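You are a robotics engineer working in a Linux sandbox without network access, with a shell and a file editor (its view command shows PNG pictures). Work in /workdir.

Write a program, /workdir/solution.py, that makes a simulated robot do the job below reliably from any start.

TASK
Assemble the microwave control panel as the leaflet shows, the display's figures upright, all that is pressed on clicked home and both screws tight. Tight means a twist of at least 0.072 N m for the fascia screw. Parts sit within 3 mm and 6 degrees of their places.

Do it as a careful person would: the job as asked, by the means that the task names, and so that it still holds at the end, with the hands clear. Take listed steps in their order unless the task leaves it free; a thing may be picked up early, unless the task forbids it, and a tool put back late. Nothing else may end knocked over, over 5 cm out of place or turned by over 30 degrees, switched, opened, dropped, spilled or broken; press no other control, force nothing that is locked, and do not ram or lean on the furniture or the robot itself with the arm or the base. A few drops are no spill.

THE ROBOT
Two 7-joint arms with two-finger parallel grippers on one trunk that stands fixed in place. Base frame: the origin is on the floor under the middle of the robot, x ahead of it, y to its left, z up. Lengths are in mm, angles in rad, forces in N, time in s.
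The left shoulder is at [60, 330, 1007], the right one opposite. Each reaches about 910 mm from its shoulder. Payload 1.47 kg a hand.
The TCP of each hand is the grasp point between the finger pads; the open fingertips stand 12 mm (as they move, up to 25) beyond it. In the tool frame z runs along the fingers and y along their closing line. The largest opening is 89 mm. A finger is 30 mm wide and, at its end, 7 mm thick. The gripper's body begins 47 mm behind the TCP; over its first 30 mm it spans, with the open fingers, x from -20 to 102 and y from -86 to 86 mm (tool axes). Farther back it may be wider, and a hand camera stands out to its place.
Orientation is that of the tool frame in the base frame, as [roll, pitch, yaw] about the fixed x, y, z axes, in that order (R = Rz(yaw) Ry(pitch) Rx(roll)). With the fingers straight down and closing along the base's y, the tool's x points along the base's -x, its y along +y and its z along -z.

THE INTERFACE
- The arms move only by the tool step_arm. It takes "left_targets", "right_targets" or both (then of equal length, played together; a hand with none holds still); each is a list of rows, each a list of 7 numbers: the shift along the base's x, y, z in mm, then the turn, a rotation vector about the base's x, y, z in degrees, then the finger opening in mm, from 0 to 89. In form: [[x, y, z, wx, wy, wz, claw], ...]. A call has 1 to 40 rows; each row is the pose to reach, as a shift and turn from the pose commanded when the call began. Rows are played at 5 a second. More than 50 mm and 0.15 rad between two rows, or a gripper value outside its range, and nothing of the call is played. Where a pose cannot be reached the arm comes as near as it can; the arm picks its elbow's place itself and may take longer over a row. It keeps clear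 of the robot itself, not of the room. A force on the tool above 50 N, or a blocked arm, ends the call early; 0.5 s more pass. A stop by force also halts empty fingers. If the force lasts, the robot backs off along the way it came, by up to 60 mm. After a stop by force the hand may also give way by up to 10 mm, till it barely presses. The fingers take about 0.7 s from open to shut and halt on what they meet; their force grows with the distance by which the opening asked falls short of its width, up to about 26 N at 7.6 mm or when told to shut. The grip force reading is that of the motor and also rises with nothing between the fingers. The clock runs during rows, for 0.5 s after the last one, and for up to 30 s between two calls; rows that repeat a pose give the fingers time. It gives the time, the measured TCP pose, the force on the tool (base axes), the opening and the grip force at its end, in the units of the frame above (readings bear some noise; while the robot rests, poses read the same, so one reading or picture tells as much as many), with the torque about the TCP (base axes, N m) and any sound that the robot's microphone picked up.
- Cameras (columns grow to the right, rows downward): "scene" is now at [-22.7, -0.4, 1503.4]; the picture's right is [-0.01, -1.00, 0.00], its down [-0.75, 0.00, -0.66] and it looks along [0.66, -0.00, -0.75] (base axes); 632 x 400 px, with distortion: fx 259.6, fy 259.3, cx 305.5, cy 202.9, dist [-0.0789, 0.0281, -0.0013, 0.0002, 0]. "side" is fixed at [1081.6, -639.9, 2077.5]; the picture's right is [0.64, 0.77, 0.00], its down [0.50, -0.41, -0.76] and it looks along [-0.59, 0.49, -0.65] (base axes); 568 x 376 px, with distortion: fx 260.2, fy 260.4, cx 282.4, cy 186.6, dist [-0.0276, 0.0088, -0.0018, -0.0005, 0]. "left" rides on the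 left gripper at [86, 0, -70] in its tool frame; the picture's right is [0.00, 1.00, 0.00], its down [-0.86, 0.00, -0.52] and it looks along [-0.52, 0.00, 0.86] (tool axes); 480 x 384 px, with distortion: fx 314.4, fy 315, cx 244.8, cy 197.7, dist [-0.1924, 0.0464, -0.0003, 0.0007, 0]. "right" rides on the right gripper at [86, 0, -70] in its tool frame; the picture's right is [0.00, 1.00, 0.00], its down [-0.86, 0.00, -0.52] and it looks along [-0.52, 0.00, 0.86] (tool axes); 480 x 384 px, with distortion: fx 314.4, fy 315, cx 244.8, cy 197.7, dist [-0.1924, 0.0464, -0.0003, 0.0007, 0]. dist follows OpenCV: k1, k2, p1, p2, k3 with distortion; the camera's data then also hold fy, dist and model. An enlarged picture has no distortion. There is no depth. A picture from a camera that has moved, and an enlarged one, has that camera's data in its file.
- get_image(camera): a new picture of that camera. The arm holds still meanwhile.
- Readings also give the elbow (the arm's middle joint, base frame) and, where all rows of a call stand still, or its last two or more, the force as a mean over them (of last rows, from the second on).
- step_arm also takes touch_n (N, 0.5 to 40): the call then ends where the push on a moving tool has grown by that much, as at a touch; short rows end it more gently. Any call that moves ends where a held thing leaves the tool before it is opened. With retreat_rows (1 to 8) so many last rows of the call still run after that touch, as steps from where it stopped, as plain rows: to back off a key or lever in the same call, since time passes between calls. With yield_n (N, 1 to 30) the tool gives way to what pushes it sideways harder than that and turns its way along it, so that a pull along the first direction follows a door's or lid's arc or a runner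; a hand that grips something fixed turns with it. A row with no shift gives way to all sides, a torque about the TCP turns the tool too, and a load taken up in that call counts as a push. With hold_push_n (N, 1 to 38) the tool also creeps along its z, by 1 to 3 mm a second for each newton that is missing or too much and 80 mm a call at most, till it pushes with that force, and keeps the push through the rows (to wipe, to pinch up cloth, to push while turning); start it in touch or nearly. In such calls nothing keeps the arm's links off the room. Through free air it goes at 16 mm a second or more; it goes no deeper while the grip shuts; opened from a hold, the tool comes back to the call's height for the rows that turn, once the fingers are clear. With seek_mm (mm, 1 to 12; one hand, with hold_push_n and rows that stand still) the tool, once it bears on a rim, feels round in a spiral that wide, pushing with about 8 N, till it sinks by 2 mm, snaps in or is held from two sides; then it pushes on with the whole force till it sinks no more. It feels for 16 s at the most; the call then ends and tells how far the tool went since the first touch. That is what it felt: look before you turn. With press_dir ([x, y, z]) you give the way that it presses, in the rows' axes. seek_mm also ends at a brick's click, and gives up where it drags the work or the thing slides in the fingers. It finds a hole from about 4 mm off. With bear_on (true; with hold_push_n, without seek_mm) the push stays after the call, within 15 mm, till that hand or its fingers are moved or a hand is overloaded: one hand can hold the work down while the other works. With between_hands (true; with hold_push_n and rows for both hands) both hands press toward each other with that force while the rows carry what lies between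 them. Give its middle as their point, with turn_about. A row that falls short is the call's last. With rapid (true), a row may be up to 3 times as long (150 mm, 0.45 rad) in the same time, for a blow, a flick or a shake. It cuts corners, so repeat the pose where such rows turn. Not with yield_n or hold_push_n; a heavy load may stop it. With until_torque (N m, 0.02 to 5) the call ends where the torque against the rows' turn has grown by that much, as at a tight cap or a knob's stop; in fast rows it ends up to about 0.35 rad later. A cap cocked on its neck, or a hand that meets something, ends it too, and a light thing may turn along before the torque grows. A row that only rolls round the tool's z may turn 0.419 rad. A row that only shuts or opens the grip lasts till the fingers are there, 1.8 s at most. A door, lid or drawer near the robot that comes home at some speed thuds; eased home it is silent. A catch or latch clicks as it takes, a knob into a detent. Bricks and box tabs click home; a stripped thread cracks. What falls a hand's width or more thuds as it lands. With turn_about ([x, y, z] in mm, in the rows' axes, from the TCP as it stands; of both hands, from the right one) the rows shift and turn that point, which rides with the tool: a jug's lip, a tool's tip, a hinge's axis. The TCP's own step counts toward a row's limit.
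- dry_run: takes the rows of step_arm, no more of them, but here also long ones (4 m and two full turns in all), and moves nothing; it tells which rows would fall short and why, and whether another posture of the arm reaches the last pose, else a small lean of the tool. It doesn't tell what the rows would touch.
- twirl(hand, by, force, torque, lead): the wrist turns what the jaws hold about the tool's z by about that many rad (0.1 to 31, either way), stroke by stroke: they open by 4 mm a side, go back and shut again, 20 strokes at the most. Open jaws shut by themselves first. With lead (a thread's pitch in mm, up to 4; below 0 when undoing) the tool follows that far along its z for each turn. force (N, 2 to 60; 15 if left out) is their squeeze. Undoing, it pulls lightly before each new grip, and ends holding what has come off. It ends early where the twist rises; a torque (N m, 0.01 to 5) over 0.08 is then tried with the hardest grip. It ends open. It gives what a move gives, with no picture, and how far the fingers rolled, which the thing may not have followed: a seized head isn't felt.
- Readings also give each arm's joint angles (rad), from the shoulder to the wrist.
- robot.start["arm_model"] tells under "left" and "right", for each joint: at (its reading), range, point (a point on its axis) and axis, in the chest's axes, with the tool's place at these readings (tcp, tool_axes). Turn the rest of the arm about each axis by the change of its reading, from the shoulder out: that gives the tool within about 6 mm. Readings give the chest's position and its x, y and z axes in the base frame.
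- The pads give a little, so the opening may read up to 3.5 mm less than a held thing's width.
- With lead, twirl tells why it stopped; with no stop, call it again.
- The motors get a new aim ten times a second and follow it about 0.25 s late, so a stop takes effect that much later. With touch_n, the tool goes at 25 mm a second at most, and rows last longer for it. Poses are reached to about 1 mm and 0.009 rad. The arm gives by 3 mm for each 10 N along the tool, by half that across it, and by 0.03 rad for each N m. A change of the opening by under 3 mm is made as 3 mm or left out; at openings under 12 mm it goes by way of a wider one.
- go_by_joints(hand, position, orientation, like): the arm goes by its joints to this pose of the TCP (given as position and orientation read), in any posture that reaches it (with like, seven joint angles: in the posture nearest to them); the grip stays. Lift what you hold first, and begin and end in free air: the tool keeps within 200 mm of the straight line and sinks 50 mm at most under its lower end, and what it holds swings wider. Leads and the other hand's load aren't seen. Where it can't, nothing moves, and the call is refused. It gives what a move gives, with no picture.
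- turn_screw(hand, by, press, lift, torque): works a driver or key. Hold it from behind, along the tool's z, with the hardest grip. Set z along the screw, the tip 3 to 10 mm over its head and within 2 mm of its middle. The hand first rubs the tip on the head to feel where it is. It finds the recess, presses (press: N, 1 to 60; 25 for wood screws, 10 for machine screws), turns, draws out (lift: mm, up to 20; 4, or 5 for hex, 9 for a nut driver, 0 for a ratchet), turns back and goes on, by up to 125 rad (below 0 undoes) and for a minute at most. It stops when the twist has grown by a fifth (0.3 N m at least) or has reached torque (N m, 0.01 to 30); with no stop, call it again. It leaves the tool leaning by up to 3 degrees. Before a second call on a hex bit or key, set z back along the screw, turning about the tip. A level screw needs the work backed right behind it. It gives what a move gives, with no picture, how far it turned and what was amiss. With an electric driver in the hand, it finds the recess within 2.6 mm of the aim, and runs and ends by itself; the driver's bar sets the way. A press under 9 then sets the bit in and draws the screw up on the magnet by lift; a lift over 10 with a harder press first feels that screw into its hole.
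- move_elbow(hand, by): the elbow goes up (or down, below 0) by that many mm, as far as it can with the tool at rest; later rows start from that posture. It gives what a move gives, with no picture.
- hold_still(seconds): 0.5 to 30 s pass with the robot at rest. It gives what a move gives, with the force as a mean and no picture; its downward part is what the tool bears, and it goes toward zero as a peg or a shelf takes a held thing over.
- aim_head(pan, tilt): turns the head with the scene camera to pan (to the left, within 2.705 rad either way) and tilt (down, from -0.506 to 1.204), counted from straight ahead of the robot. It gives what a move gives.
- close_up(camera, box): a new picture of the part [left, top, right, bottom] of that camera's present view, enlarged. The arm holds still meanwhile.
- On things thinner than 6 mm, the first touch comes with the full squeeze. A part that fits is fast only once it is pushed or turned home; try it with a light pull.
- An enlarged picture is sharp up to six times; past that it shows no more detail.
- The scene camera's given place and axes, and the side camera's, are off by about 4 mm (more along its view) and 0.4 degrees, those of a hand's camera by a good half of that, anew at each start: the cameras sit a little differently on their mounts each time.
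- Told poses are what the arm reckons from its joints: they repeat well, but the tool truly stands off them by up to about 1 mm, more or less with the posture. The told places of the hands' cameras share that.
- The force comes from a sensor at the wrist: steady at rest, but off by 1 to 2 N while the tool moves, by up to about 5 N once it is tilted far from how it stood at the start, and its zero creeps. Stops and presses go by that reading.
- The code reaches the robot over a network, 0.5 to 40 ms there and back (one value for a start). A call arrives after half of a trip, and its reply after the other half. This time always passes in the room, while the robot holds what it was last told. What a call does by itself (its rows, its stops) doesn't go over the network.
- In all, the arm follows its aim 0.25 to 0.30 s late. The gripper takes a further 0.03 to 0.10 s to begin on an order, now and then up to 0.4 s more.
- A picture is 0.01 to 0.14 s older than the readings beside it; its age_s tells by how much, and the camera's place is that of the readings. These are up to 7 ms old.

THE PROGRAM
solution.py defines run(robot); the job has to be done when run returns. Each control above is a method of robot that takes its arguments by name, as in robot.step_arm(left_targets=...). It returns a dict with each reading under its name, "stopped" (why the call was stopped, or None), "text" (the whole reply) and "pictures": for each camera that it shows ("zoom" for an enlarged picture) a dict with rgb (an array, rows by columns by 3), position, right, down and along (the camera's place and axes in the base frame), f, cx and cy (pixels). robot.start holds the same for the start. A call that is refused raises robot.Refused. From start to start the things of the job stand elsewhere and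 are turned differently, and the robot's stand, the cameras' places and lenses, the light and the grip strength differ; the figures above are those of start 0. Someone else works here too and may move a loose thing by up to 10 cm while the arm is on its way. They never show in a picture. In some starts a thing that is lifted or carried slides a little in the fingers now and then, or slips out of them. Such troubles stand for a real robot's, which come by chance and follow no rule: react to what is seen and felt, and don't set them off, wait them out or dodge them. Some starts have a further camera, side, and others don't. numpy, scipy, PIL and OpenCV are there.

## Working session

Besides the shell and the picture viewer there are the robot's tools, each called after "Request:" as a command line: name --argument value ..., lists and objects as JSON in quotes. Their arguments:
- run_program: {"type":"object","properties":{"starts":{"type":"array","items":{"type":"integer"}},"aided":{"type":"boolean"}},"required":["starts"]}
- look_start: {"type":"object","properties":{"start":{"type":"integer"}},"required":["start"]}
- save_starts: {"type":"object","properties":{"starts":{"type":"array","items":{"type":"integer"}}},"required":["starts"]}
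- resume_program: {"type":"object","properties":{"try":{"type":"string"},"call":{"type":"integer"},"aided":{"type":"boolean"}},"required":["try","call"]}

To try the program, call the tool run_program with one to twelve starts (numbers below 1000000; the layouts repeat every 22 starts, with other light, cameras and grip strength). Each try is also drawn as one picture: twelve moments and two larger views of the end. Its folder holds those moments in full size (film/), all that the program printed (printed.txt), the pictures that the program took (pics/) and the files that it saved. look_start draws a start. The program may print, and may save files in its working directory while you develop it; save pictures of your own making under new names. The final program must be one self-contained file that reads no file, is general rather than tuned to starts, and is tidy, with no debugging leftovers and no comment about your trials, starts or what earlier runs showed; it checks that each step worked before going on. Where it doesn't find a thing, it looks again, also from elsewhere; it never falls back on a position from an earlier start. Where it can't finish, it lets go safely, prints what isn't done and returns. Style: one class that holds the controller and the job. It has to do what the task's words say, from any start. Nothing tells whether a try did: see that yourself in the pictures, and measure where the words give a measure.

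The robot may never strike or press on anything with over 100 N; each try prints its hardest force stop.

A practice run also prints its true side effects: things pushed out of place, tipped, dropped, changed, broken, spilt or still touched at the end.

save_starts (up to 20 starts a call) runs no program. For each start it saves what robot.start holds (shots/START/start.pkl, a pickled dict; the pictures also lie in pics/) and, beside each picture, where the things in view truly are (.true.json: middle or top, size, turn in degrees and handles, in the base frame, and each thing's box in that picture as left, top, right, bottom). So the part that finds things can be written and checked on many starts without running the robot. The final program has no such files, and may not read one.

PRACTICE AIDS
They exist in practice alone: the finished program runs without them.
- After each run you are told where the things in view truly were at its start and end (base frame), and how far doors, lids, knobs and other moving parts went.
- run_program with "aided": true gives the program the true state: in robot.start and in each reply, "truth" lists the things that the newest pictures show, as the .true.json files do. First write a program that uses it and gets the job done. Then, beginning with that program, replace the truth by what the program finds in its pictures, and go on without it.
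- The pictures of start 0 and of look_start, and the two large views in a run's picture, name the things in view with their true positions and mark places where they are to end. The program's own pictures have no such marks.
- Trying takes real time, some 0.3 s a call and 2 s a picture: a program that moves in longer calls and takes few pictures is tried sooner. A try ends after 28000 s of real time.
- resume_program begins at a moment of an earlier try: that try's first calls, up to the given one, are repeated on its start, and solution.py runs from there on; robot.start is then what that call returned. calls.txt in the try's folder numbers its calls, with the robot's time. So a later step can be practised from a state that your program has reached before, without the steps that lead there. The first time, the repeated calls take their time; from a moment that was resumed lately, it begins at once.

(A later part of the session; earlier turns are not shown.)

```bash
cd /workdir; cat src/main.py | sed -n 760,1050p
```

```text
    def set_down(self, hand, place):
        goal = place @ inv(self.held[hand].in_hand)
        self.travel(hand, goal)
        self.lower(hand, goal)
        self.release(hand)

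    def fetch(self, name, seat):
        """Picks a part up so that it can be fitted, by way of a nearer place if need be."""
        part = self.find_screw() if name == "screw" else self.find(new_part(name))
        plan = self.plan(part, self.panel.pose @ shift(*seat))
        if plan:
            return self.pick(part, plan)
        cost = norm(MAP - (540, 0), axis=2) - 10 * np.minimum(part.room, 40)
        place = shift(*MAP[np.unravel_index(cost.argmin(), cost.shape)], TABLE) @ spin(z=-90)
        plan = None if part.stands else self.plan(part, place)
        if plan:
            self.pick(part, plan)
            self.set_down(plan.hand, place)
        raise RuntimeError(f"no hand reaches both the {name} and its seat")

    def sight(self, hand, hover, spot, radius=50):
        """Measures the panel around a spot on it, on the way to a pose in the panel's frame."""
        self.panel.pose = self.locate(hand, self.panel.shape, self.panel.pose, self.panel.pose @ hover,
                                      carry(self.panel.pose, spot), radius)

    # Handling the fascia between both hands

    def approach_end(self, hand, fascia):
        """Measures an end of the fascia and of its seat, and brings the shut hand down beside the former."""
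        side, seat = SIDE[hand], shift(*FASCIA_SEAT)
        for roll, lean in sorted(product(range(8, 37, 2), (20, 28, 36)), key=lambda pair: pair[0] + 2 * pair[1]):
            grip = (shift(-179 * side, 0, 13) @ spin(x=roll) @ spin(y=-lean * side) @ FINGERS_DOWN
                    @ shift(0, -7 * side, -self.fingertips(0)))
            if all(self.stretch(hand, shift(z=height) @ pose @ grip) < REACH - 12
                   for pose in (fascia.pose, self.panel.pose @ seat) for height in (0, 65)):
                break
        else:
            raise RuntimeError("the fascia is out of reach")
        spot = (-140 * side, 0, 25)
        self.grip(hand, 0)
        self.sight(hand, shift(z=55) @ seat @ grip, spot)
        rest = self.locate(hand, fascia.shape, fascia.pose, shift(z=50) @ fascia.pose @ grip, carry(fascia.pose, spot), 50)
        if self.glide(hand, rest @ grip, 5, touch_n=4):
            raise RuntimeError("a hand met something beside the fascia")
        return SimpleNamespace(grip=grip, spot=spot, rest=rest, seat=self.panel.pose @ seat, free=self.force(hand))

    def haul(self, ends, place, height, step=15):
        """Moves the fascia to a height over its "rest" or its "seat", each hand by its own reckoning."""
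        spans = {hand: (self.aim[hand] @ inv(end.grip), shift(z=height) @ getattr(end, place))
                 for hand, end in ends.items()}
        count = max(len(self.way(*span, step)) for span in spans.values())
        if self.play({hand: [pose @ ends[hand].grip for pose in self.way(*span, step, count)]
                      for hand, span in spans.items()}):
            raise RuntimeError("the hands stopped with the fascia")

    def squeeze(self, ends):
        """The force with which the hands press on the fascia's ends."""
        return np.mean([-SIDE[hand] * (self.force(hand) - end.free) @ (self.aim[hand] @ inv(end.grip))[:3, 0]
                        for hand, end in ends.items()])

    def close_in(self, ends, distance):
        paths = {}
        for hand, end in ends.items():
            grip = shift(distance * SIDE[hand]) @ end.grip
            paths[hand], end.grip = self.way(self.aim[hand], self.aim[hand] @ inv(end.grip) @ grip, 50, 3), grip
        self.play(paths)

    def sink(self, ends, place, start):
        """Lets the fascia down from a height till it bears. Returns the height of its higher end."""
        self.haul(ends, place, start, 6)
        free, level = sum(self.force(hand)[2] for hand in ends), {hand: self.pose(hand)[2, 3] for hand in ends}
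        for height in range(start - 4, -10, -4):
            self.haul(ends, place, height)
            if sum(self.force(hand)[2] for hand in ends) - free > 10:
                break
        return start + max(self.pose(hand)[2, 3] - level[hand] for hand in ends)

    def align_fascia(self, ends, fascia):
        """Measures both ends of the carried fascia, and of the housing under them."""
        for hand, end in ends.items():
            pose = self.aim[hand] @ inv(end.grip)
            view = self.look(hand, carry(pose, end.spot), 62)
            pose, quality = self.match(fascia.shape, pose, [view], 6, 1, (3, 3, 0.4, 0.5, 0.2, 0.5))
            if quality < 0.4:
                raise RuntimeError("the fascia does not sit right between the hands")
            end.grip = inv(pose) @ self.aim[hand]
            view.blockers.append((fascia.shape, pose))
            under = end.seat @ inv(shift(*FASCIA_SEAT))
            under, quality = self.match(self.panel.shape, under, [view], 4, 0, (2, 2, 0, 0, 0, 0.1))
            if quality < 0.25:
                raise RuntimeError("the housing is not where it was seen")
            end.seat = under @ shift(*FASCIA_SEAT)

    # The steps

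    def add(self, name, seat):
        self.panel.shape = self.panel.shape + placed(KINDS[name]["shape"], *seat)
        if name in ("board", "fascia"):
            self.panel.colours += KINDS[name]["colours"]

    def survey(self):
        self.find(self.panel)
        for hand in ("right", "left"):
            self.calibrate(hand)

    def insert(self, seat):
        """Sets a part into its seat or onto its peg, feeling for it if it does not go in at once."""
        name = self.names[seat]
        if not self.held:
            self.fetch(name, seat)
        (hand, part), = self.held.items()
        radius = 200 if name == "board" else 50
        self.sight(hand, shift(*seat[:2], max(64, seat[2] + 25)) @ inv(part.in_hand), seat, radius)
        self.measure_held(hand, carried=True)
        goal, clicks = self.panel.pose @ shift(*seat) @ inv(part.in_hand), self.clicks
        self.lower(hand, goal)
        view = self.look(hand, carry(self.panel.pose, seat), 2 * radius)
        if self.fit(self.panel.shape, self.panel.pose, [view], (2, 2, 1, 0, 0, 1))[1] < 0.25:
            raise RuntimeError("the panel is no longer under the hand")
        for count in range(3):
            if count:
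                self.play({hand: [self.aim[hand]] * 2}, hold_push_n=5, seek_mm=3, press_dir=DOWN)
            self.push(hand, part.push)
            self.clicked = self.clicks > clicks
            if self.clicked or -6 < self.pose(hand)[2, 3] - goal[2, 3] < part.within:
                break
        else:
            raise RuntimeError(f"the {name} does not go into its seat")
        self.release(hand)
        self.add(name, seat)

    def press_home(self, seat):
        """Presses on the part that was set in last with shut fingers, unless it has clicked already."""
        if self.clicked:
            return
        name, clicks = self.names[seat], self.clicks
        hand, pose = self.plan_press(KINDS[name]["shape"], seat)
        self.park(OTHER[hand])
        self.grip(hand, 0)
        self.sight(hand, shift(z=35) @ pose, seat)
        if not self.lower(hand, self.panel.pose @ pose, 7):
            raise RuntimeError(f"the {name} is not on its seat")
        self.press(hand)
        self.rise(hand, 20)
        if self.clicks == clicks:
            raise RuntimeError(f"the {name} did not click")

    def fit_fascia(self):
        """Takes the fascia by its ends between both shut hands and lowers it over the housing."""
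        fascia = self.find(new_part("fascia"))
        self.park("right")
        ends = {hand: self.approach_end(hand, fascia) for hand in SIDE}
        closed = 0
        while self.squeeze(ends) < 14 and closed < 36:
            self.close_in(ends, 3)
            closed += 3
        for hand, end in ends.items():
            end.grip = inv(end.rest) @ self.aim[hand]
        try:
            if self.squeeze(ends) < 14:
                raise RuntimeError("the hands did not get the fascia")
            self.haul(ends, "rest", 68)
            for _ in range(TRIES):
                self.haul(ends, "seat", 54)
                self.align_fascia(ends, fascia)
                if abs(self.sink(ends, "seat", 32)) < 3:
                    return self.add("fascia", FASCIA_SEAT)
            raise RuntimeError("the fascia does not go over the housing")
        except RuntimeError:
            self.haul(ends, "seat", 56)
            self.haul(ends, "rest", 68)
            self.sink(ends, "rest", 8)
            raise
        finally:
            self.close_in(ends, -closed)
            for hand in ends:
                self.rise(hand, 50)

    def tighten(self, hand):
        """Runs a screw down between the fingers, then turns it tight under the pressed fingertips."""
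        spot = (SCREW_SEATS[hand][0], 0, FASCIA_TOP)
        face = shift(*spot) @ FINGERS_DOWN @ shift(z=-self.fingertips(16))
        self.park(OTHER[hand])
        self.grip(hand, 16)
        self.sight(hand, shift(z=40) @ face, spot)
        self.lower(hand, self.panel.pose @ face, 6)
        centre = self.aim[hand] @ spin(z=self.twist(hand, self.aim[hand]))
        for _ in range(2 * SCREW_TURNS):
            self.roll(hand, centre, -90)
            got = abs(self.grip(hand, 0) - 2 * SHAPES["screw"][0][2]) < 2.5
            self.roll(hand, centre, 90)
            self.grip(hand, 16)
            if not got:
                raise RuntimeError("the fingers did not get the screw's head")
        self.roll(hand, centre, -60)
        self.rise(hand, 12)
        self.grip(hand, 0)
        self.glide(hand, shift(z=-14) @ self.aim[hand], 1.5, touch_n=3)
        resisted = []
        for torque in (TIGHT, TIGHT) + (1.5 * TIGHT,) * 3:
            path = [self.aim[hand] @ spin(z=max(0, angle)) for angle in range(-7, 31)]
            resisted.append(self.play({hand: path}, hold_push_n=37, press_dir=self.downward(hand), until_torque=torque))
        self.rise(hand, 30)
        if not any(resisted):
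            raise RuntimeError("the screw does not get tight")

    def read_legend(self):
        """Learns which button belongs where from the coloured bars on the fascia."""
        spot = (STEMS[2], 11.2, FASCIA_TOP)
        self.park("left")
        self.grip("right", 89)
        focus = carry(self.panel.pose, spot)
        self.swing("right", self.facing("right", focus, 260, spin(y=-36) @ spin(x=180)))
        view = self.look("right", focus, 62)
        pose, quality = self.match(self.panel.shape, self.panel.pose, [view])
        if quality < 0.4:
            raise RuntimeError("the panel is not where it was seen")
        bars = carry(pose, [[(u + along, *spot[1:]) for along in range(-5, 6)] for u in STEMS])
        tones = np.log(self.sample(view.image, self.project(view, view.camera, bars)).mean(1) + 4) @ TONE
        hues = np.array([next(entry[2:] for entry in PALETTE if entry[0] == colour) for colour in BUTTONS])
        for seat, index in zip(BUTTON_SEATS, linear_sum_assignment(tones[:, 1:] @ hues.T, maximize=True)[1]):
            self.names[seat] = BUTTONS[index] + " button"

    def steps(self):
        """The leaflet's steps in their order, as (what, action, its arguments)."""
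        def pressed(what, seat):
            yield f"set {what} on", self.insert, seat
            yield f"click {what} home", self.press_home, seat

        yield "find the housing", self.survey
        yield "lay the board in", self.insert, BOARD_SEAT
        for seat, name in BOARD_PARTS.items():
            yield from pressed(f"a {name}", seat)
        yield "fit the fascia", self.fit_fascia
        for side, seat in SCREW_SEATS.items():
            yield f"set the {side} screw in", self.insert, seat
        for side in SCREW_SEATS:
            yield f"tighten the {side} screw", self.tighten, side
        yield "read the buttons' colours", self.read_legend
        for number, seat in enumerate(BUTTON_SEATS, 1):
            yield from pressed(f"button {number}", seat)
        for number, seat in enumerate(KNOB_SEATS, 1):
            yield from pressed(f"knob {number}", seat)

    def lift_hands(self):
        """Takes the hands up, and notes whether a part has slipped out of them."""
        for hand in SIDE:
            self.glide(hand, self.overhead(hand, self.aim[hand]), 15)
            if hand in self.held and self.state[hand + "_opening"] < 2:
                del self.held[hand]

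    def put_back(self):
        for hand, part in list(self.held.items()):
            self.set_down(hand, part.pose)

    def attempt(self, what, action, *arguments):
        """Tries a step several times, with the panel found anew. Returns whether it worked."""
        for count in range(TRIES):
            try:
                if count:
                    self.lift_hands()
                    if count % 2 == 0:
                        self.put_back()
                    self.find(self.panel)
                action(*arguments)
                return True
            except (RuntimeError, self.robot.Refused) as error:
                print(f"Try {count + 1} to {what} failed: {error}.")
        return False

    def run(self):
        steps = list(self.steps())
        while steps and self.attempt(*steps[0]):
            steps.pop(0)
        for action in (self.lift_hands, self.put_back, lambda: self.park("left"), lambda: self.park("right")):
            try:
                action()
            except (RuntimeError, self.robot.Refused) as error:
                print(f"While leaving: {error}.")
        print("Not done: " + ", ".join(step[0] for step in steps) + "." if steps else "The panel is assembled.")


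def run(robot):
    PanelAssembler(robot).run()
```

```bash
cd /workdir; cat dev/debug.py; cat dev/sm.sh; cat dev/b.sh; cat dev/build.sh
```

```text
import pickle, traceback, time as _time
np.set_printoptions(precision=2, suppress=True, linewidth=200)
def _f(v): return '[' + ' '.join(f'{x:.1f}' for x in np.ravel(v)) + ']'
def _p(T): return f'{_f(T[:3, 3])}@{np.degrees(np.arctan2(T[1, 0], T[0, 0])):.1f}'
class Dev(PanelAssembler):
    def __init__(s, robot):
        s.file = open('log.txt', 'w'); s.n = 0; s.calls = CALLS0; s.depth = 0; s.truth = []; s.t0 = _time.time()
        super().__init__(robot)
    def log(s, *a): print(f"{s.calls:4d} {s.state['t']:6.1f}", *a, file=s.file, flush=True)
    def call(s, control, **k):
        r = super().call(control, **k)
        s.calls += 1
        if r.get('truth'): s.truth = r['truth']
        if k.get('hold_push_n', 0) > 5: s.log('      hold', k['hold_push_n'], _f(s.force('left' if 'left_targets' in k else 'right')))
        if k.get('until_torque'):
            h = 'left' if 'left_targets' in k else 'right'
            if 'hold_push_n' in k or r.get('stopped'): s.look(h, carry(s.pose(h), (0, 0, 25)), 14)
            s.log('      turn', k['until_torque'], bool(r.get('stopped')), _f(s.force(h)), _near(s, 'screw', s.pose(h))[18:], r.get('stopped'))
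        if r.get('heard'): s.log('      HEARD', r['heard'])
        if r.get('stopped') and 'changed by as much' not in r['stopped'] and not k.get('until_torque'): s.log('      STOP', control, r['stopped'][:200])
        if control == 'twirl': h = k['hand']; s.look(h, carry(s.pose(h), (0, 0, 25)), 14); s.log('      twirl', round(k['by'], 1), k.get('lead'), r.get('fingers rolled'), r.get('strokes'), bool(r.get('stopped')), _f(s.force(h)), _near(s, 'screw', s.pose(h))[18:])
        return r
    def overlay(s, view, shape, pose):
        cam, P, N, g, c = s.edges(view, shape, pose, 0.7); im = np.clip(view.image[:, :, ::-1] * 1.3, 0, 255).astype(np.uint8).copy()
        for q, gi, ci in zip(s.project(view, cam, P), g, c): cv2.circle(im, tuple((q * 16).astype(int)), 16, (0, 255, 0) if abs(gi) < .35 and ci > .5 else (0, 0, 255) if ci > .5 else (255, 128, 0), -1, cv2.LINE_AA, 4)
        return im
    def fit(s, shape, pose, views, *a, **k):
        if traceback.extract_stack()[-2].name == 'match': return super().fit(shape, pose, views, *a, **k)
        if 'pivot' in k:
            r = super().fit(shape, pose, views, *a, **k); s.fits = getattr(s, 'fits', []) + [(r[1], len(getattr(s, 'fits', [])), r[0], shape, pose, views)]; return r
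        return s.match(shape, pose, views, *a, fn=PanelAssembler.fit, **k)
    def match(s, shape, pose, views, *a, fn=PanelAssembler.match, **k):
        p, q = fn(s, shape, pose, views, *a, **k); s.n += 1
        who = [f.name for f in traceback.extract_stack() if f.name[0] != '<' and f.name not in ('fit', 'match')][-1]
        s.log(f'    m{s.n:03d} {who} q={q:.2f}', _p(p), 'd', _f(change(pose, p)))
        cv2.imwrite(f'm{s.n:03d}.jpg', np.hstack([s.overlay(v, shape, p) for v in views[:3]]))
        if KEEP: pickle.dump((shape, pose, [SimpleNamespace(**{**vars(v), 'image': v.image.astype(np.float16)}) for v in views], a, k, s.truth), open(f'm{s.n:03d}.pkl', 'wb'))
        return p, q
    def checkpoint(s, tag):
        pickle.dump({k: v for k, v in vars(s).items() if k not in ('robot', 'file', 'state') and not callable(v)} | {'model': s.robot.start['arm_model']}, open(f'cp{s.calls}.pkl', 'wb')); s.log('CHECKPOINT', tag)
def _wrap(name, show):
    def f(s, *a, **k):
        try: r = getattr(PanelAssembler, name)(s, *a, **k)
        except Exception as e:
            if name == 'measure_held': _fits(s)
            s.log('  FAIL', name, repr(e)[:200]); raise
        t = show(s, r, *a)
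        if t is not None: s.log(' ', name, t)
        return r
    if hasattr(PanelAssembler, name): setattr(Dev, name, f)
def _tilt(T): return np.degrees(np.arccos(np.clip(-T[2, 2], -1, 1)))
def _truth(s, name):
    key = {'board': 'circuit board', 'block': 'block'}.get(name, name.split()[-1])
    return [t for t in s.truth if key in t['name']]
def _near(s, name, T):
    ts = _truth(s, name)
    if not ts: return ''
    t = min(ts, key=lambda t: norm(np.array(t['centre'][:2]) - T[:2, 3]))
    return f"TRUE {t['name']} {_f(t['centre'])}@{t['yaw']} tilt {t.get('tilt')} z {t.get('foot_top_z')}"
def _fits(s):
    fits, s.fits = s.fits, []; q, i, p, shape, _, views = max(fits, key=lambda f: (f[0], -f[1])); s.n += 1
    s.log(f'    m{s.n:03d} measure_held q={q:.2f}', _p(p), 'd', _f(change(fits[0][4], p)), [round(f[0], 2) for f in fits])
    cv2.imwrite(f'm{s.n:03d}.jpg', s.overlay(views[0], shape, p))
def _held(s, r, h, *a):
    _fits(s)
    p = s.held[h]; T = s.pose(h) @ p.in_hand
    return f'{_p(T)} tilt {np.degrees(np.arccos(min(1, T[2, 2]))):.1f} {_near(s, p.name, T)}'
_wrap('calibrate', lambda s, r, h: f'{h} {s.lens[h] * [1, 1, 1, 1, 1, 1, 100]} {_p(s.panel.pose)}')
_wrap('find', lambda s, r, *a: f'{r.name} {_p(r.pose)} {_near(s, r.name, r.pose)}')
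_wrap('is_upright', lambda s, r, *a: r)
_wrap('read_legend', lambda s, r, *a: [s.names[x].split()[0] for x in BUTTON_SEATS])
_wrap('press', lambda s, r, h: f'0 err {_f(change(s.goal, s.pose(h)))}')
_wrap('measure_held', _held)
_wrap('plan', lambda s, r, part, goal, *a: f'{r.hand} tilt {_tilt(r.grip):.0f} grip {_p(r.grip)} twist {s.twist(r.hand, part.pose @ r.turn @ r.grip):.0f}/{s.twist(r.hand, goal @ r.grip):.0f}' if r else 'NONE')
def _lower(s, r, h, goal, *a):
    s.goal = goal; return f'err {_f(change(goal, s.pose(h)))} F {_f(s.force(h))}'
_wrap('lower', _lower)
_wrap('plan_press', lambda s, r, *a: f'{r[0]} tilt {_tilt(r[1]):.0f} {_p(r[1])}')
_wrap('push', lambda s, r, h, f, *a: f'{f} err {_f(change(s.goal, s.pose(h)))} F {_f(s.force(h))}')
_wrap('grip', lambda s, r, h, o: f"{r} {s.state[h + '_grip_force']}" if o == 0 else None)
_wrap('close_in', lambda s, r, e, d: f'{d:.1f} -> {s.squeeze(e):.1f}')
_wrap('haul', lambda s, r, e, p, h, *a: f"{p} {h} sq {s.squeeze(e):.1f} L {_f(s.force('left'))} R {_f(s.force('right'))}")
_wrap('sink', lambda s, r, *a: r)
_wrap('approach_end', lambda s, r, h, f: f'{h} tilt {_tilt(r.grip):.0f} rest {_p(r.rest)} seat {_p(r.seat)}')
def _attempt(s, what, action, *a):
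    s.step += 1
    if s.step <= s.skip: return True
    if s.step > STOP: raise SystemExit
    s.log('STEP', s.step, what); r = PanelAssembler.attempt(s, what, action, *a); s.checkpoint(f'real {_time.time() - s.t0:.0f}'); return r
Dev.attempt = _attempt; Dev.step = 0; Dev.skip = 0
def restore(robot, path):
    c = pickle.load(open('/workdir/runs/' + path + '.pkl', 'rb')); robot.start['pictures'] = c['optics']; robot.start.setdefault('arm_model', c.get('model'))
    d = Dev(robot); vars(d).update(c); d.clicked = not c['loose'] if 'loose' in c else c['clicked']; d.t0 = _time.time(); d.skip = d.step; d.step = 0; return d
KEEP = False; CALLS0 = 0; STOP = 99; RESUME = None
def run(robot):
    try: (restore(robot, RESUME) if RESUME else Dev(robot)).run()
    except SystemExit: pass
    except RuntimeError as e: print('GAVE UP', e)
#!/bin/bash
# short summary of a run's log
for d in "$@"; do echo "== $d $(tail -1 $d/log.txt | cut -c1-60)"
python3 - $d <<'PY'
import sys,re
out=[]
out=["resumed:"]
for l in open(sys.argv[1]+"/log.txt"):
    t=l[12:].strip()
    if t.startswith('STEP'):
        w=t.split()
        if w[2]=='click': out[-1]+=' |top'
        else: out.append(l[:4]+' '+' '.join(x for x in w[2:] if x not in('the','set','on','in','a'))+':')
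    elif not out: continue
    elif t.startswith('plan'): out[-1]+=' '+(t.split()[1][0]+t.split()[3] if 'NONE' not in t else 'NOPLAN')
    elif t.startswith('lower'): out[-1]+=' t'+t.split()[4]
    elif t.startswith('hold') and '|top' in out[-1]: out[-1]+=' h'+t.split()[1]
    elif t.startswith('push') or t.startswith('press'): out[-1]+=' p'+t.split()[5]
    elif t.startswith('HEARD'): out[-1]+=' '+t.split()[1].upper()
    elif t.startswith('STOP'): out[-1]+=' SEEK' if 'it sank' in t else ' STOP('+t[5:90]+')'
    elif t.startswith('FAIL'): out[-1]+=' FAIL('+t[5:90].replace('RuntimeError','')+')'
    elif t.startswith('sink'): out[-1]+=' sink %.1f'%float(t.split()[1])
    elif t.startswith('twirl'): w=t.split(); m=re.search(r'@(\S+) tilt',t); out[-1]+=f' {float(w[3]):.0f}/{w[4]}{"!" if w[5]=="True" else ""}@{m and m.group(1)[:-2]}'
    elif t.startswith('turn'): w=t.split(); m=re.search(r'@(\S+) tilt',t); out[-1]+=(f' {w[1][1:]}{"!" if w[2]=="True" else ""}@{m.group(1)[:-2]}' if m else '.')
    elif t.startswith('is_up'): out[-1]+=' ink'+t.split()[1][:4]
    elif t.startswith('read_legend'): out[-1]+=' '+''.join(x[1] for x in t[13:].split())
    elif re.match(r'm\d+ (locate|measure_held|align_fascia|find|find_screw|read_legend|insert) ',t):
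        q=float(t.split()[2][2:]); out[-1]+=f' {t.split()[1][0]}{q:.2f}'.replace('0.','.')
        if 'measure_held' in t:
            dz=float(t.split(' d [')[1].split()[2])
            if abs(dz)>1.2: out[-1]+=f'(dz{dz})'
    elif t.startswith('grip') and float(t.split()[1])>20 and 'board' in out[-1]: out[-1]+=' G'+t.split()[2]
    elif t.startswith('measure_held'):
        m=re.search(r'TRUE.* tilt (\d+)',t)
        if m and int(m.group(1))>2: out[-1]+=f' TILT{m.group(1)}'
print('\n'.join(o[:-5] if o.endswith(' |top') else o for o in out))
PY
done
#!/bin/bash
# usage: dev/b.sh "python statements"
echo -e "$1" > /tmp/x.py; /workdir/dev/build.sh /tmp/x.py
#!/bin/bash
cd /workdir; cat src/main.py dev/debug.py "$@" > solution.py; python3 -c "import ast;ast.parse(open('solution.py').read())"
```

```bash
cd /workdir; ls runs | tail -14; dev/sm.sh runs/055_start{24,49,50}
```

```text
053_start22
054_start22
055_start24
055_start44
055_start45
055_start46
055_start47
055_start48
055_start49
055_start50
055_start51
055_start52
055_start53
055_start54
== runs/055_start24  698 1030.3 CHECKPOINT real 1745
resumed:
   0 find housing: f.83 f.78
  33 lay board: f.74 f.23 l8 l.67 G27.6 m.61 l.74 m.65 t7.9 i.43 p5.1 SEEK p-0.2
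  61 display: f.72 ink1.21 l0 l.99 m.98 l.76 m.97 t7.3 i.64 SNAP p0.9
  88 buzzer: f.96 l0 l.97 m.89 l.67 m.94 t2.7 i.65 p0.4 |top l0 l.71 t-0.6 h14 SNAP p-1.9
 126 relay: f.96 l0 l.98 m.95 l.74 m.95 t1.5 i.63 p1.5 |top l0 l.76 t0.8 h14 h20 SNAP p-0.5
 165 relay: f.95 l0 l.98 m.95 l.81 m.95 t0.8 i.63 p0.8 |top l0 l.80 t-0.1 h14 h20 SNAP p-1.6
 204 fit fascia: f.82 f.54 l.82 l.90 l.72 l.77 a.97 a.45 a.74 a.64 sink 0.7
 257 left screw: f.97 f.58 f.46 r12 l.94 m.75 l.79 m.90 t-0.1 i.59 p-0.2
 285 right screw: f.98 f.08 f.52 r0 l.93 m.76 l.80 m.91 t-0.8 i.57 p-0.8
 311 tighten left screw: l.82 t0.2 .085!@-74 .085!@-74 .1275@-77 .1275@-80 .1275@-82
 391 tighten right screw: l.82 t-0.2 .085!@-88 .085!@-89 .1275@-93 .1275@-95 .1275@-96
 471 read buttons' colours: r.74 bywrg
 475 button 1: f.75 r0 l.89 m.93 l.81 m.88 t4.6 i.73 SNAP p-0.5
 500 button 2: f.96 r0 l.98 m.93 l.72 m.92 t5.0 i.67 SNAP p-1.0
 527 button 3: f.96 r0 l.89 m.93 l.83 m.92 t4.8 i.58 p-0.4 |top r0 l.80 t1.8 h14 SNAP p0.4
 565 button 4: f.72 r0 l.82 m.93 l.83 m.85 t1.0 i.89 SNAP p-0.2
 592 button 5: f.81 r0 l.98 m.93 l.82 m.88 t4.7 i.82 SNAP p-1.3
 619 knob 1: f.87 l0 l.92 m.88 l.72 m.90 t6.8 i.69 p1.0 |top l0 l.66 t0.8 h14 h20 SNAP p-0.3
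 659 knob 2: f.82 l0 l.92 m.84 l.74 m.88 t-0.5 i.62 p-0.6 |top l0 l.85 t-1.3 h14 h20 SNAP p-2.5
== runs/055_start49  744 1112.8 CHECKPOINT real 1880
resumed:
   0 find housing: f.62 f.60
  33 lay board: f.74 f.40 l0 l.67 G27.3 m.67 l.72 m.69 t7.8 i.50 p3.2 SEEK p-0.2
  61 display: f.93 ink0.93 f.45 ink0.57 l28 l.48 f.82 f.58 f.96 ink0.93 f.43 f.37 f.97 ink1.20 l0 l.99 m.98 l.85 m.98 t7.0 i.66 SNAP p1.2
 111 buzzer: f.91 l0 l.98 m.94 l.72 m.94 t1.1 i.66 p0.9 |top l0 l.73 t0.5 h14 SNAP p-0.8
 149 relay: f.95 l0 l.98 m.95 l.79 m.95 t1.6 i.64 p1.5 |top l0 l.80 t1.1 h14 h20 SNAP p0.0
 188 relay: f.97 l0 l.98 m.95 l.80 m.95(dz-1.4) t0.4 i.68 p0.1 |top l0 l.78 t0.2 h14 h20 SNAP p-1.0
 227 fit fascia: f.78 f.55 l.83 l.85 l.74 l.75 a.97 a.66 a.94 a.66 sink 1.6
 280 left screw: f.96 f.55 f.59 r20 l.94 m.60 l.78 m.95(dz1.7) t7.5 i.46 p4.3 p1.2
 310 right screw: f.97 f.52 f.10 r0 l.95 m.73 l.84 m.87 t-0.8 i.72 p-0.8
 336 tighten left screw: l.87 t-0.2 .085!@-113 .085!@-113 .1275!@-115 .1275!@-118 .1275!@-118
 416 tighten right screw: l.68 t-0.1 .085!@-93 .085!@-93 .1275!@-94 .1275@-97 .1275@-100
 496 read buttons' colours: r.74 bywrg
 500 button 1: f.69 l0 l.93 m.93 l.65 m.89 t1.0 i.68 SNAP p-0.2
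 526 button 2: f.78 r0 l.97 m.93 l.71 m.87 t4.6 i.45 p-0.8 |top r0 l.73 t1.3 h14 SNAP p0.2
 564 button 3: f.96 r0 l.95 m.93 l.75 m.89 t4.9 i.82 SNAP p-2.0
 591 button 4: f.73 r0 l.98 f.69 f.44 f.72 r0 l.93 m.92 l.84 m.86(dz-1.6) t3.8 i.78 SNAP p-1.4
 640 button 5: f.70 r0 l.96 m.90 l.78 m.80 t3.2 i.80 SNAP p-1.6
 667 knob 1: f.86 l12 l.88 m.95 l.82 m.97 t7.2 i.71 p1.5 |top l0 l.73 t0.4 h14 h20 SNAP p-0.6
 706 knob 2: f.89 l28 l.90 m.96 l.69 m.94 t0.7 i.79 p0.5 |top l0 l.82 t-1.1 h14 SNAP p-2.5
== runs/055_start50  724 1058.6 CHECKPOINT real 1718
resumed:
   0 find housing: f.76 f.70
  33 lay board: f.75 f.19 l12 l.62 G28.1 m.69 l.68 m.64(dz-2.0) TILT4 t9.6 i.00 f.75 f.69 l.69 m.65 TILT3 t7.3 i.00 FAIL(lower Refused('the rows must be a list of 1 to 40 entries')) f.76 f.69 l.71 m.63(dz-1.9) TILT5 t9.6 i.46 p9.5 SEEK p-0.0
  95 display: f.96 ink1.21 l0 l.99 m.96 l.76 m.96 t7.3 i.74 SNAP p1.1
 122 buzzer: f.96 l0 l.97 m.92 l.65 m.94 t1.0 i.62 p0.7 |top l0 l.70 t0.1 h14 SNAP p-1.0
 160 relay: f.96 l0 l.98 m.95 l.76 m.95 t1.6 i.57 p1.4 |top l0 l.75 t0.7 h14 h20 SNAP p-0.4
 199 relay: f.96 l0 l.98 m.95 l.75 m.95 t0.5 i.65 p0.7 |top l0 l.76 t0.3 h14 h20 SNAP p-0.9
 238 fit fascia: f.78 f.55 l.81 l.78 l.79 l.76 a.94 a.53 a.77 a.59 sink 0.0
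 291 left screw: f.96 f.60 f.68 r20 l.85 m.58 l.68 m.94(dz1.9) t1.6 i.58 p1.6
 319 right screw: f.96 f.60 f.10 r0 l.85 m.74 l.81 m.88 t-0.6 i.69 p-0.7
 345 tighten left screw: l.67 t-0.1.. .1275@-106 .1275@-107 .1275@-109
 425 tighten right screw: l.76 t0.8 .085!@-92 .085!@-92 .1275@-92 .1275@-109 .1275@-111
 505 read buttons' colours: r.74 bywrg
 509 button 1: f.78 r0 l.96 m.93 l.79 m.85 t0.4 i.78 SNAP p-0.5
 534 button 2: f.88 r0 l.92 m.93 l.70 m.88 t0.8 i.58 SNAP p-0.6
 561 button 3: f.93 r0 l.87 m.93 l.80 m.90(dz-1.3) t5.4 i.69 p4.3 SNAP SEEK p-1.6
 591 button 4: f.74 r0 l.91 m.93 l.74 m.85 t5.5 i.86 SNAP p-0.7
 618 button 5: f.75 r0 l.96 m.93 l.81 m.86 t5.1 i.89 SNAP p-0.9
 645 knob 1: f.86 l0 l.92 m.88 l.68 m.83 t1.3 i.73 p1.3 |top l0 l.69 t0.6 h14 h20 SNAP p-0.7
 685 knob 2: f.82 l0 l.95 m.92 l.76 m.93(dz-1.6) t-0.3 i.60 p-0.3 |top l0 l.70 t-1.7 h14 h20 SNAP p-2.7
```

```bash
cd /workdir; dev/sm.sh runs/055_start{51,53,45,44}; cat runs/055_start53/printed.txt
```

```text
== runs/055_start51  693 1039.3 CHECKPOINT real 1648
resumed:
   0 find housing: f.91 f.87
  33 lay board: f.75 f.28 l4 l.66 G27.8 m.72 l.65 m.72 t8.4 i.28 p2.1
  59 display: f.36 f.34 f.35 f.97 ink1.19 l0 l.99 m.96 l.81 m.96 t7.4 i.74 SNAP p1.8
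  91 buzzer: f.95 l8 l.96 m.93 l.66 m.95 t2.8 i.68 p-0.1 |top r0 l.72 t-0.0 h14 h20 SNAP p-1.6
 131 relay: f.96 l0 l.98 m.95 l.81 m.95 t1.5 i.56 p1.6 |top l0 l.75 t1.5 h14 h20 SNAP p0.3
 171 relay: f.97 l0 l.98 m.95 l.77 m.95 t1.4 i.63 p1.2 |top l0 l.80 t1.3 h14 h20 SNAP p0.0
 210 fit fascia: f.72 f.50 l.83 l.92 l.68 l.76 a.97 a.70 a.89 a.47 sink 1.4
 262 left screw: f.71 f.36 f.28 r4 l.80 m.83 l.82 m.91 t-0.2 i.65 p-0.3
 290 right screw: f.70 f.23 f.30 r4 l.85 m.79 l.77 m.87 t4.8 i.68 p-1.3
 316 tighten left screw: l.90 t0.2 .085!@-67 .085!@-67 .1275@-70 .1275@-72 .1275@-74
 396 tighten right screw: l.64 t-0.2 .085!@-96 .085!@-96 .1275!@-99 .1275@-101 .1275!@-103
 476 read buttons' colours: r.75 bywrg
 480 button 1: f.66 r0 l.98 m.93 l.65 m.88 t4.1 i.77 SNAP p-0.8
 505 button 2: f.79 r0 l.97 m.93 l.82 m.89 t5.0 i.48 SNAP p-1.5
 532 button 3: f.93 r0 l.97 m.93 l.84 m.92 t3.5 i.66 SNAP p-1.0
 559 button 4: f.62 r0 l.90 m.90 l.82 m.86 t-0.0 i.80 SNAP p-1.2
 586 button 5: f.75 r0 l.87 m.91 l.82 m.84 t4.6 i.91 SNAP p-1.6
 613 knob 1: f.85 l0 l.90 m.91 l.84 m.95 t1.4 i.92 p1.5 |top l0 l.64 t1.0 h14 h20 SNAP p-0.1
 653 knob 2: f.83 l4 l.86 m.90 l.55 m.96 t-0.5 i.62 p-0.7 |top r0 l.80 t-1.3 h14 h20 SNAP p-2.6
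== runs/055_start53  736 1074.9 CHECKPOINT real 1719
resumed:
   0 find housing: f.54 f.68
  33 lay board: f.76 f.33 NOPLAN f.75 f.69 f.75 f.30 l4 l.64 G27.9 m.68 l.65 m.65 t9.7 i.35 p0.3
  69 display: f.96 ink1.20 l0 l.90 m.96 l.79 m.96 t8.0 i.71 SNAP p0.6
  96 buzzer: f.96 l0 l.97 m.86 l.66 m.93 t2.4 i.58 SNAP p-1.7
 123 relay: f.97 l0 l.98 m.95 l.80 m.95 t1.7 i.58 p1.3 |top l0 l.73 t0.6 h14 h20 SNAP p-0.4
 162 relay: f.90 l0 l.97 m.95 l.77 m.95 t0.9 i.62 p0.7 |top l0 l.75 t-0.4 h14 h20 SNAP p-1.5
 201 fit fascia: f.77 f.54 l.79 l.95 l.71 l.84 a.96 a.53 a.75 a.58 sink 0.8
 254 left screw: f.82 f.42 f.62 r12 l.91 m.79 l.88 m.87 t7.1 i.62 p7.1 SEEK p-1.3
 284 right screw: f.47 f.43 f.26 r0 l.85 m.85 l.85 m.86 t6.8 i.70 p0.5
 310 tighten left screw: l.80 t-0.3 .085!@-45 .085!@-46 .1275!@-47 .1275!@-47 .1275!@-49
 390 tighten right screw: l.66 t1.8 .085!@-172 .085!@-172 .1275@-175 .1275@-178 .1275@-179
 470 read buttons' colours: r.79 bywrg
 474 button 1: f.64 r4 l.90 m.92 l.63 m.86 t0.4 i.64 SNAP p-0.8
 499 button 2: f.78 l0 l.95 m.93 l.88 m.91 t4.9 i.72 SNAP p-1.5
 527 button 3: f.92 r0 l.87 f.58 f.45 f.92 r0 l.86 f.60 f.44 f.92 r0 l.85 m.91 l.76 m.87 t5.5 i.67 p-0.5 |top r0 l.71 t2.8 h14 SNAP p1.5
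 604 button 4: f.72 r0 l.88 m.93 l.72 m.84 t9.9 i.72 SNAP p-1.5
 631 button 5: f.96 r0 l.86 m.92 l.73 m.85 t5.4 i.79 SNAP p-0.7
 658 knob 1: f.89 l12 l.92 m.86 l.76 m.94 t1.3 i.79 p1.2 |top l0 l.76 t0.1 h14 h20 SNAP p-1.1
 697 knob 2: f.84 l4 l.93 m.88 l.49 m.94 t0.6 i.60 p0.5 |top r0 l.63 t1.3 h14 SNAP p0.2
== runs/055_start45  130  164.2   FAIL lower Refused('the rows must be a list of
resumed:
   0 find housing: f.69 f.63
  33 lay board: f.72 f.34 l8 l.63 G24.7 m.66 l.53 m.63 t10.0 i.00 f.71 f.66 l.48 m.61 t1.7 i.00 t0.4 f.72 f.70 f.72 f.27 l8 l.64 G25.0 m.65 l.51 m.65(dz-1.8) TILT5 t9.2 i.00 f.68 f.51 l.49 m.64 t1.9 i.00 FAIL(lower Refused('the rows must be a list of 1 to 40 entries')) FAIL(lower Refused('the rows must be a list of 1 to 40 entries'))
== runs/055_start44  163  216.7   lower err [0.6 -0.3 0.1 -0.5 -0.2 -0.2] F [-1.
resumed:
   0 find housing: f.57 f.54
  33 lay board: f.74 f.28 l12 l.63 G28.0 m.72 l.64 m.75 t8.9 i.00 f.92 f.86 l.61 m.76 t9.7 i.00 t1.2 f.92 f.87 f.74 f.27 l12 l.60 G27.8 m.69 l.62 m.71 t9.5 i.00 f.92 f.87 l.72 m.72 t9.1 i.00 t0.8 f.92 f.87 f.74 f.27 l12 l.62 G27.5 m.73 l.73 m.77 t10.8 i.00 t0.1
Try 1 to lay the board in failed: no hand reaches both the board and its seat.
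Try 1 to set button 3 on failed: the fingers met something over the white button.
Try 2 to set button 3 on failed: the fingers met something over the white button.
The panel is assembled.
```

```bash
cd /workdir; grep -n -A45 "STEP 2 " runs/055_start53/log.txt | cut -c1-220 | head -40; echo ......; awk '/STEP 21 /,/STEP 22 /' runs/055_start53/log.txt | cut -c1-220
```

```text
10:  33   47.3 STEP 2 lay the board in
11-  38   50.1     m005 find q=0.76 [710.1 20.8 750.8]@-91.8 d [-3.9 0.8 0.8 0.0 0.0 -1.2]
12-  38   50.1     m006 find q=0.33 [709.2 13.3 752.4]@88.2 d [-4.8 -6.7 2.4 0.0 0.0 -1.2]
13-  38   50.1   find board [710.1 20.8 750.0]@-91.8 TRUE panel circuit board [709.0 21.0 768.0]@-92.0 tilt 0 z [750.0, 785.0]
14-  38   50.1   plan NONE
15-  44   55.0     m007 find q=0.75 [625.3 22.2 740.7]@-89.9 d [-0.7 0.2 0.7 0.0 0.0 0.6]
16-  44   55.0     m008 find q=0.69 [625.4 22.2 740.7]@90.1 d [-0.6 0.2 0.7 0.0 0.0 0.6]
17-  44   55.0   find housing [625.3 22.2 740.0]@-89.9 TRUE panel housing [625.0 23.0 759.0]@-90.0 tilt 0 z [740.0, 779.0]
18-  48   55.0     m009 find q=0.75 [709.9 20.5 750.4]@-92.0 d [-4.1 0.5 0.4 0.0 0.0 -1.4]
19-  48   55.0     m010 find q=0.30 [709.9 11.5 749.5]@88.1 d [-4.1 -8.5 -0.5 0.0 0.0 -1.3]
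20-  48   55.0   find board [709.9 20.5 750.0]@-92.0 TRUE panel circuit board [709.0 21.0 768.0]@-92.0 tilt 0 z [750.0, 785.0]
21-  48   55.0   plan left tilt 4 grip [-11.2 6.6 32.8]@90.0 twist 22/27
22-  53   66.3     m011 locate q=0.64 [709.1 21.4 750.7]@-92.0 d [-0.8 1.0 0.7 0.0 0.0 -0.0]
23-  55   70.2   grip 26.0 27.9
24-  56   70.2     m012 measure_held q=0.68 [708.8 21.4 750.4]@-91.7 d [-0.2 0.2 -0.2 -0.4 0.6 0.4] [0.68]
25-  56   70.2   measure_held [708.8 21.4 750.4]@-91.7 tilt 0.8 TRUE panel circuit board [709.0 20.0 768.0]@-92.0 tilt 0 z [750.0, 785.0]
26-  62   76.7     m013 locate q=0.65 [625.2 22.9 740.2]@-89.8 d [-0.2 0.7 0.2 0.0 0.0 0.1]
27-  63   76.7     m014 measure_held q=0.65 [625.7 23.0 804.8]@-90.1 d [0.2 0.0 0.1 -0.1 -0.5 0.0] [0.65, 0.64, 0.42, 0.46, 0.41]
28-  63   76.7   measure_held [625.7 23.0 804.8]@-90.1 tilt 0.4 TRUE panel circuit board [626.0 22.0 821.0]@-90.0 tilt 1 z [802.0, 840.0]
29-  65   81.1   lower err [-0.0 0.1 9.7 0.1 0.1 0.2] F [-0.3 0.5 -0.8]
30-  66   81.1     m015 insert q=0.35 [625.0 22.6 740.1]@-89.9 d [-0.2 -0.3 -0.1 0.0 0.0 -0.0]
31-  67   83.7   push 4 err [0.1 0.8 0.3 -0.4 0.1 0.2] F [-2.1 1.5 4.6]
32-  69   87.2 CHECKPOINT real 155
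33-  69   87.2 STEP 3 set a display on
34-  74   91.7     m016 find q=0.96 [605.6 276.1 740.0]@-59.6 d [-0.4 0.1 0.0 0.0 0.0 0.4]
35-  74   91.7   is_upright 1.2034638
36-  74   91.7   find display [605.6 276.1 740.0]@-59.6 TRUE display module [606.0 277.0 751.0]@-60.0 tilt 0 z [740.0, 763.0]
37-  74   91.7   plan left tilt 0 grip [0.0 0.0 27.9]@-0.0 twist -54/-67
38-  79   98.3     m017 locate q=0.90 [606.4 276.0 741.0]@-59.5 d [0.8 -0.1 1.0 0.0 0.0 0.1]
39-  81  101.9   grip 24.1 27.9
40-  82  101.9     m018 measure_held q=0.96 [606.4 275.8 741.1]@-59.4 d [0.1 -0.1 0.1 -0.0 0.0 0.1] [0.96]
41-  82  101.9   measure_held [606.4 275.8 741.1]@-59.4 tilt 0.0 TRUE display module [606.0 276.0 752.0]@-59.0 tilt 0 z [740.0, 763.0]
42-  88  108.4     m019 locate q=0.79 [625.1 23.0 740.2]@-89.9 d [-0.0 0.1 -0.0 0.0 0.0 -0.1]
43-  89  108.4     m020 measure_held q=0.96 [624.9 93.4 803.5]@-90.1 d [0.1 0.2 -0.3 0.2 0.1 -0.2] [0.96, 0.96, 0.86, 0.29, 0.33]
44-  89  108.4   measure_held [624.9 93.4 803.5]@-90.1 tilt 0.3 TRUE display module [625.0 94.0 815.0]@-90.0 tilt 0 z [803.0, 826.0]
45-  91  112.7   lower err [0.2 -0.1 8.0 0.2 0.1 -0.1] F [0.3 -0.2 -0.1]
46-  92  112.7     m021 insert q=0.71 [625.0 24.0 739.5]@-90.0 d [-0.2 1.0 -0.7 0.0 0.0 -0.1]
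47-  93  115.4       hold 16 [0.4 0.6 14.7]
48-  93  115.4       HEARD snap
49-  94  117.9   push 16 err [-0.2 0.4 0.6 0.1 -0.1 -0.0] F [2.8 -0.4 1.6]
......
 527  794.7 STEP 21 set button 3 on
 532  799.7     m083 find q=0.92 [567.8 -322.2 740.0]@-90.0 d [-0.2 -0.2 0.0 0.0 0.0 0.0]
 532  799.7   find white button [567.8 -322.2 740.0]@-90.0 TRUE white panel button [566.0 -325.0 746.0]@-116.0 tilt 0 z [740.0, 752.0]
 532  799.7   plan right tilt 0 grip [-0.0 -0.0 27.9]@165.0 twist -1/46
 537  807.0     m084 locate q=0.87 [565.3 -324.7 737.4]@-90.0 d [-2.5 -2.6 -2.6 0.0 0.0 0.0]
 547  819.0     m085 find q=0.58 [626.3 26.2 741.1]@-89.4 d [-3.7 -3.8 1.1 0.0 0.0 1.1]
 547  819.0     m086 find q=0.45 [626.2 25.6 741.9]@90.6 d [-3.8 -4.4 1.9 0.0 0.0 1.1]
 547  819.0   find housing [626.3 26.2 740.0]@-89.4 TRUE panel housing [627.0 27.0 759.0]@-89.0 tilt 0 z [740.0, 779.0]
 552  828.0     m087 find q=0.92 [566.7 -322.6 740.0]@-90.0 d [0.7 -0.6 0.0 0.0 0.0 0.0]
 552  828.0   find white button [566.7 -322.6 740.0]@-90.0 TRUE white panel button [566.0 -325.0 746.0]@-116.0 tilt 0 z [740.0, 752.0]
 552  828.0   plan right tilt 0 grip [-0.0 -0.0 27.9]@165.0 twist -1/46
 557  835.2     m088 locate q=0.86 [565.3 -324.7 737.1]@-90.0 d [-1.4 -2.1 -2.9 0.0 0.0 -0.0]
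 566  845.4     m089 find q=0.60 [626.8 26.3 740.7]@-89.5 d [-3.2 -3.7 0.7 0.0 0.0 1.1]
 566  845.4     m090 find q=0.44 [626.6 25.6 741.6]@90.6 d [-3.4 -4.4 1.6 0.0 0.0 1.1]
 566  845.4   find housing [626.8 26.3 740.0]@-89.5 TRUE panel housing [627.0 27.0 759.0]@-89.0 tilt 0 z [740.0, 779.0]
 571  853.9     m091 find q=0.92 [566.5 -322.9 740.0]@-90.0 d [0.5 -0.9 0.0 0.0 0.0 0.0]
 571  853.9   find white button [566.5 -322.9 740.0]@-90.0 TRUE white panel button [566.0 -325.0 746.0]@-116.0 tilt 0 z [740.0, 752.0]
 571  853.9   plan right tilt 0 grip [-0.0 -0.0 27.9]@165.0 twist -1/46
 576  861.1     m092 locate q=0.85 [565.4 -324.6 738.0]@-90.0 d [-1.0 -1.7 -2.0 0.0 0.0 -0.0]
 578  864.7   grip 15.7 27.8
 579  864.7     m093 measure_held q=0.91 [565.4 -324.3 738.2]@-165.0 d [0.0 0.3 0.3 0.0 -1.0 -0.0] [0.91]
 579  864.7   measure_held [565.4 -324.3 738.2]@-165.0 tilt 1.0 TRUE white panel button [566.0 -325.0 746.0]@-116.0 tilt 0 z [740.0, 752.0]
 585  871.0     m094 locate q=0.76 [626.6 29.5 740.1]@-89.4 d [-0.2 3.2 0.1 0.0 0.0 0.1]
 586  871.0     m095 measure_held q=0.87 [615.5 -12.4 808.8]@-89.8 d [-0.0 0.2 0.1 0.4 -0.1 -0.0] [0.87, 0.87, 0.21, 0.26, 0.53]
 586  871.0   measure_held [615.5 -12.4 808.8]@-89.8 tilt 0.3 TRUE white panel button [616.0 -12.0 816.0]@-41.0 tilt 1 z [810.0, 823.0]
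 588  875.1   lower err [0.4 0.5 5.5 0.2 -0.2 0.1] F [-0.2 0.4 -0.5]
 589  875.1     m096 insert q=0.67 [626.4 29.8 740.8]@-89.5 d [-0.2 0.3 0.7 0.0 0.0 -0.1]
 590  877.8       hold 8 [0.2 0.7 7.6]
 591  880.3   push 8 err [-0.4 -1.1 -0.5 -0.2 0.0 0.1] F [-0.7 -0.9 3.0]
 593  883.1 CHECKPOINT real 1443
 593  883.1 STEP 22 click button 3 home
```

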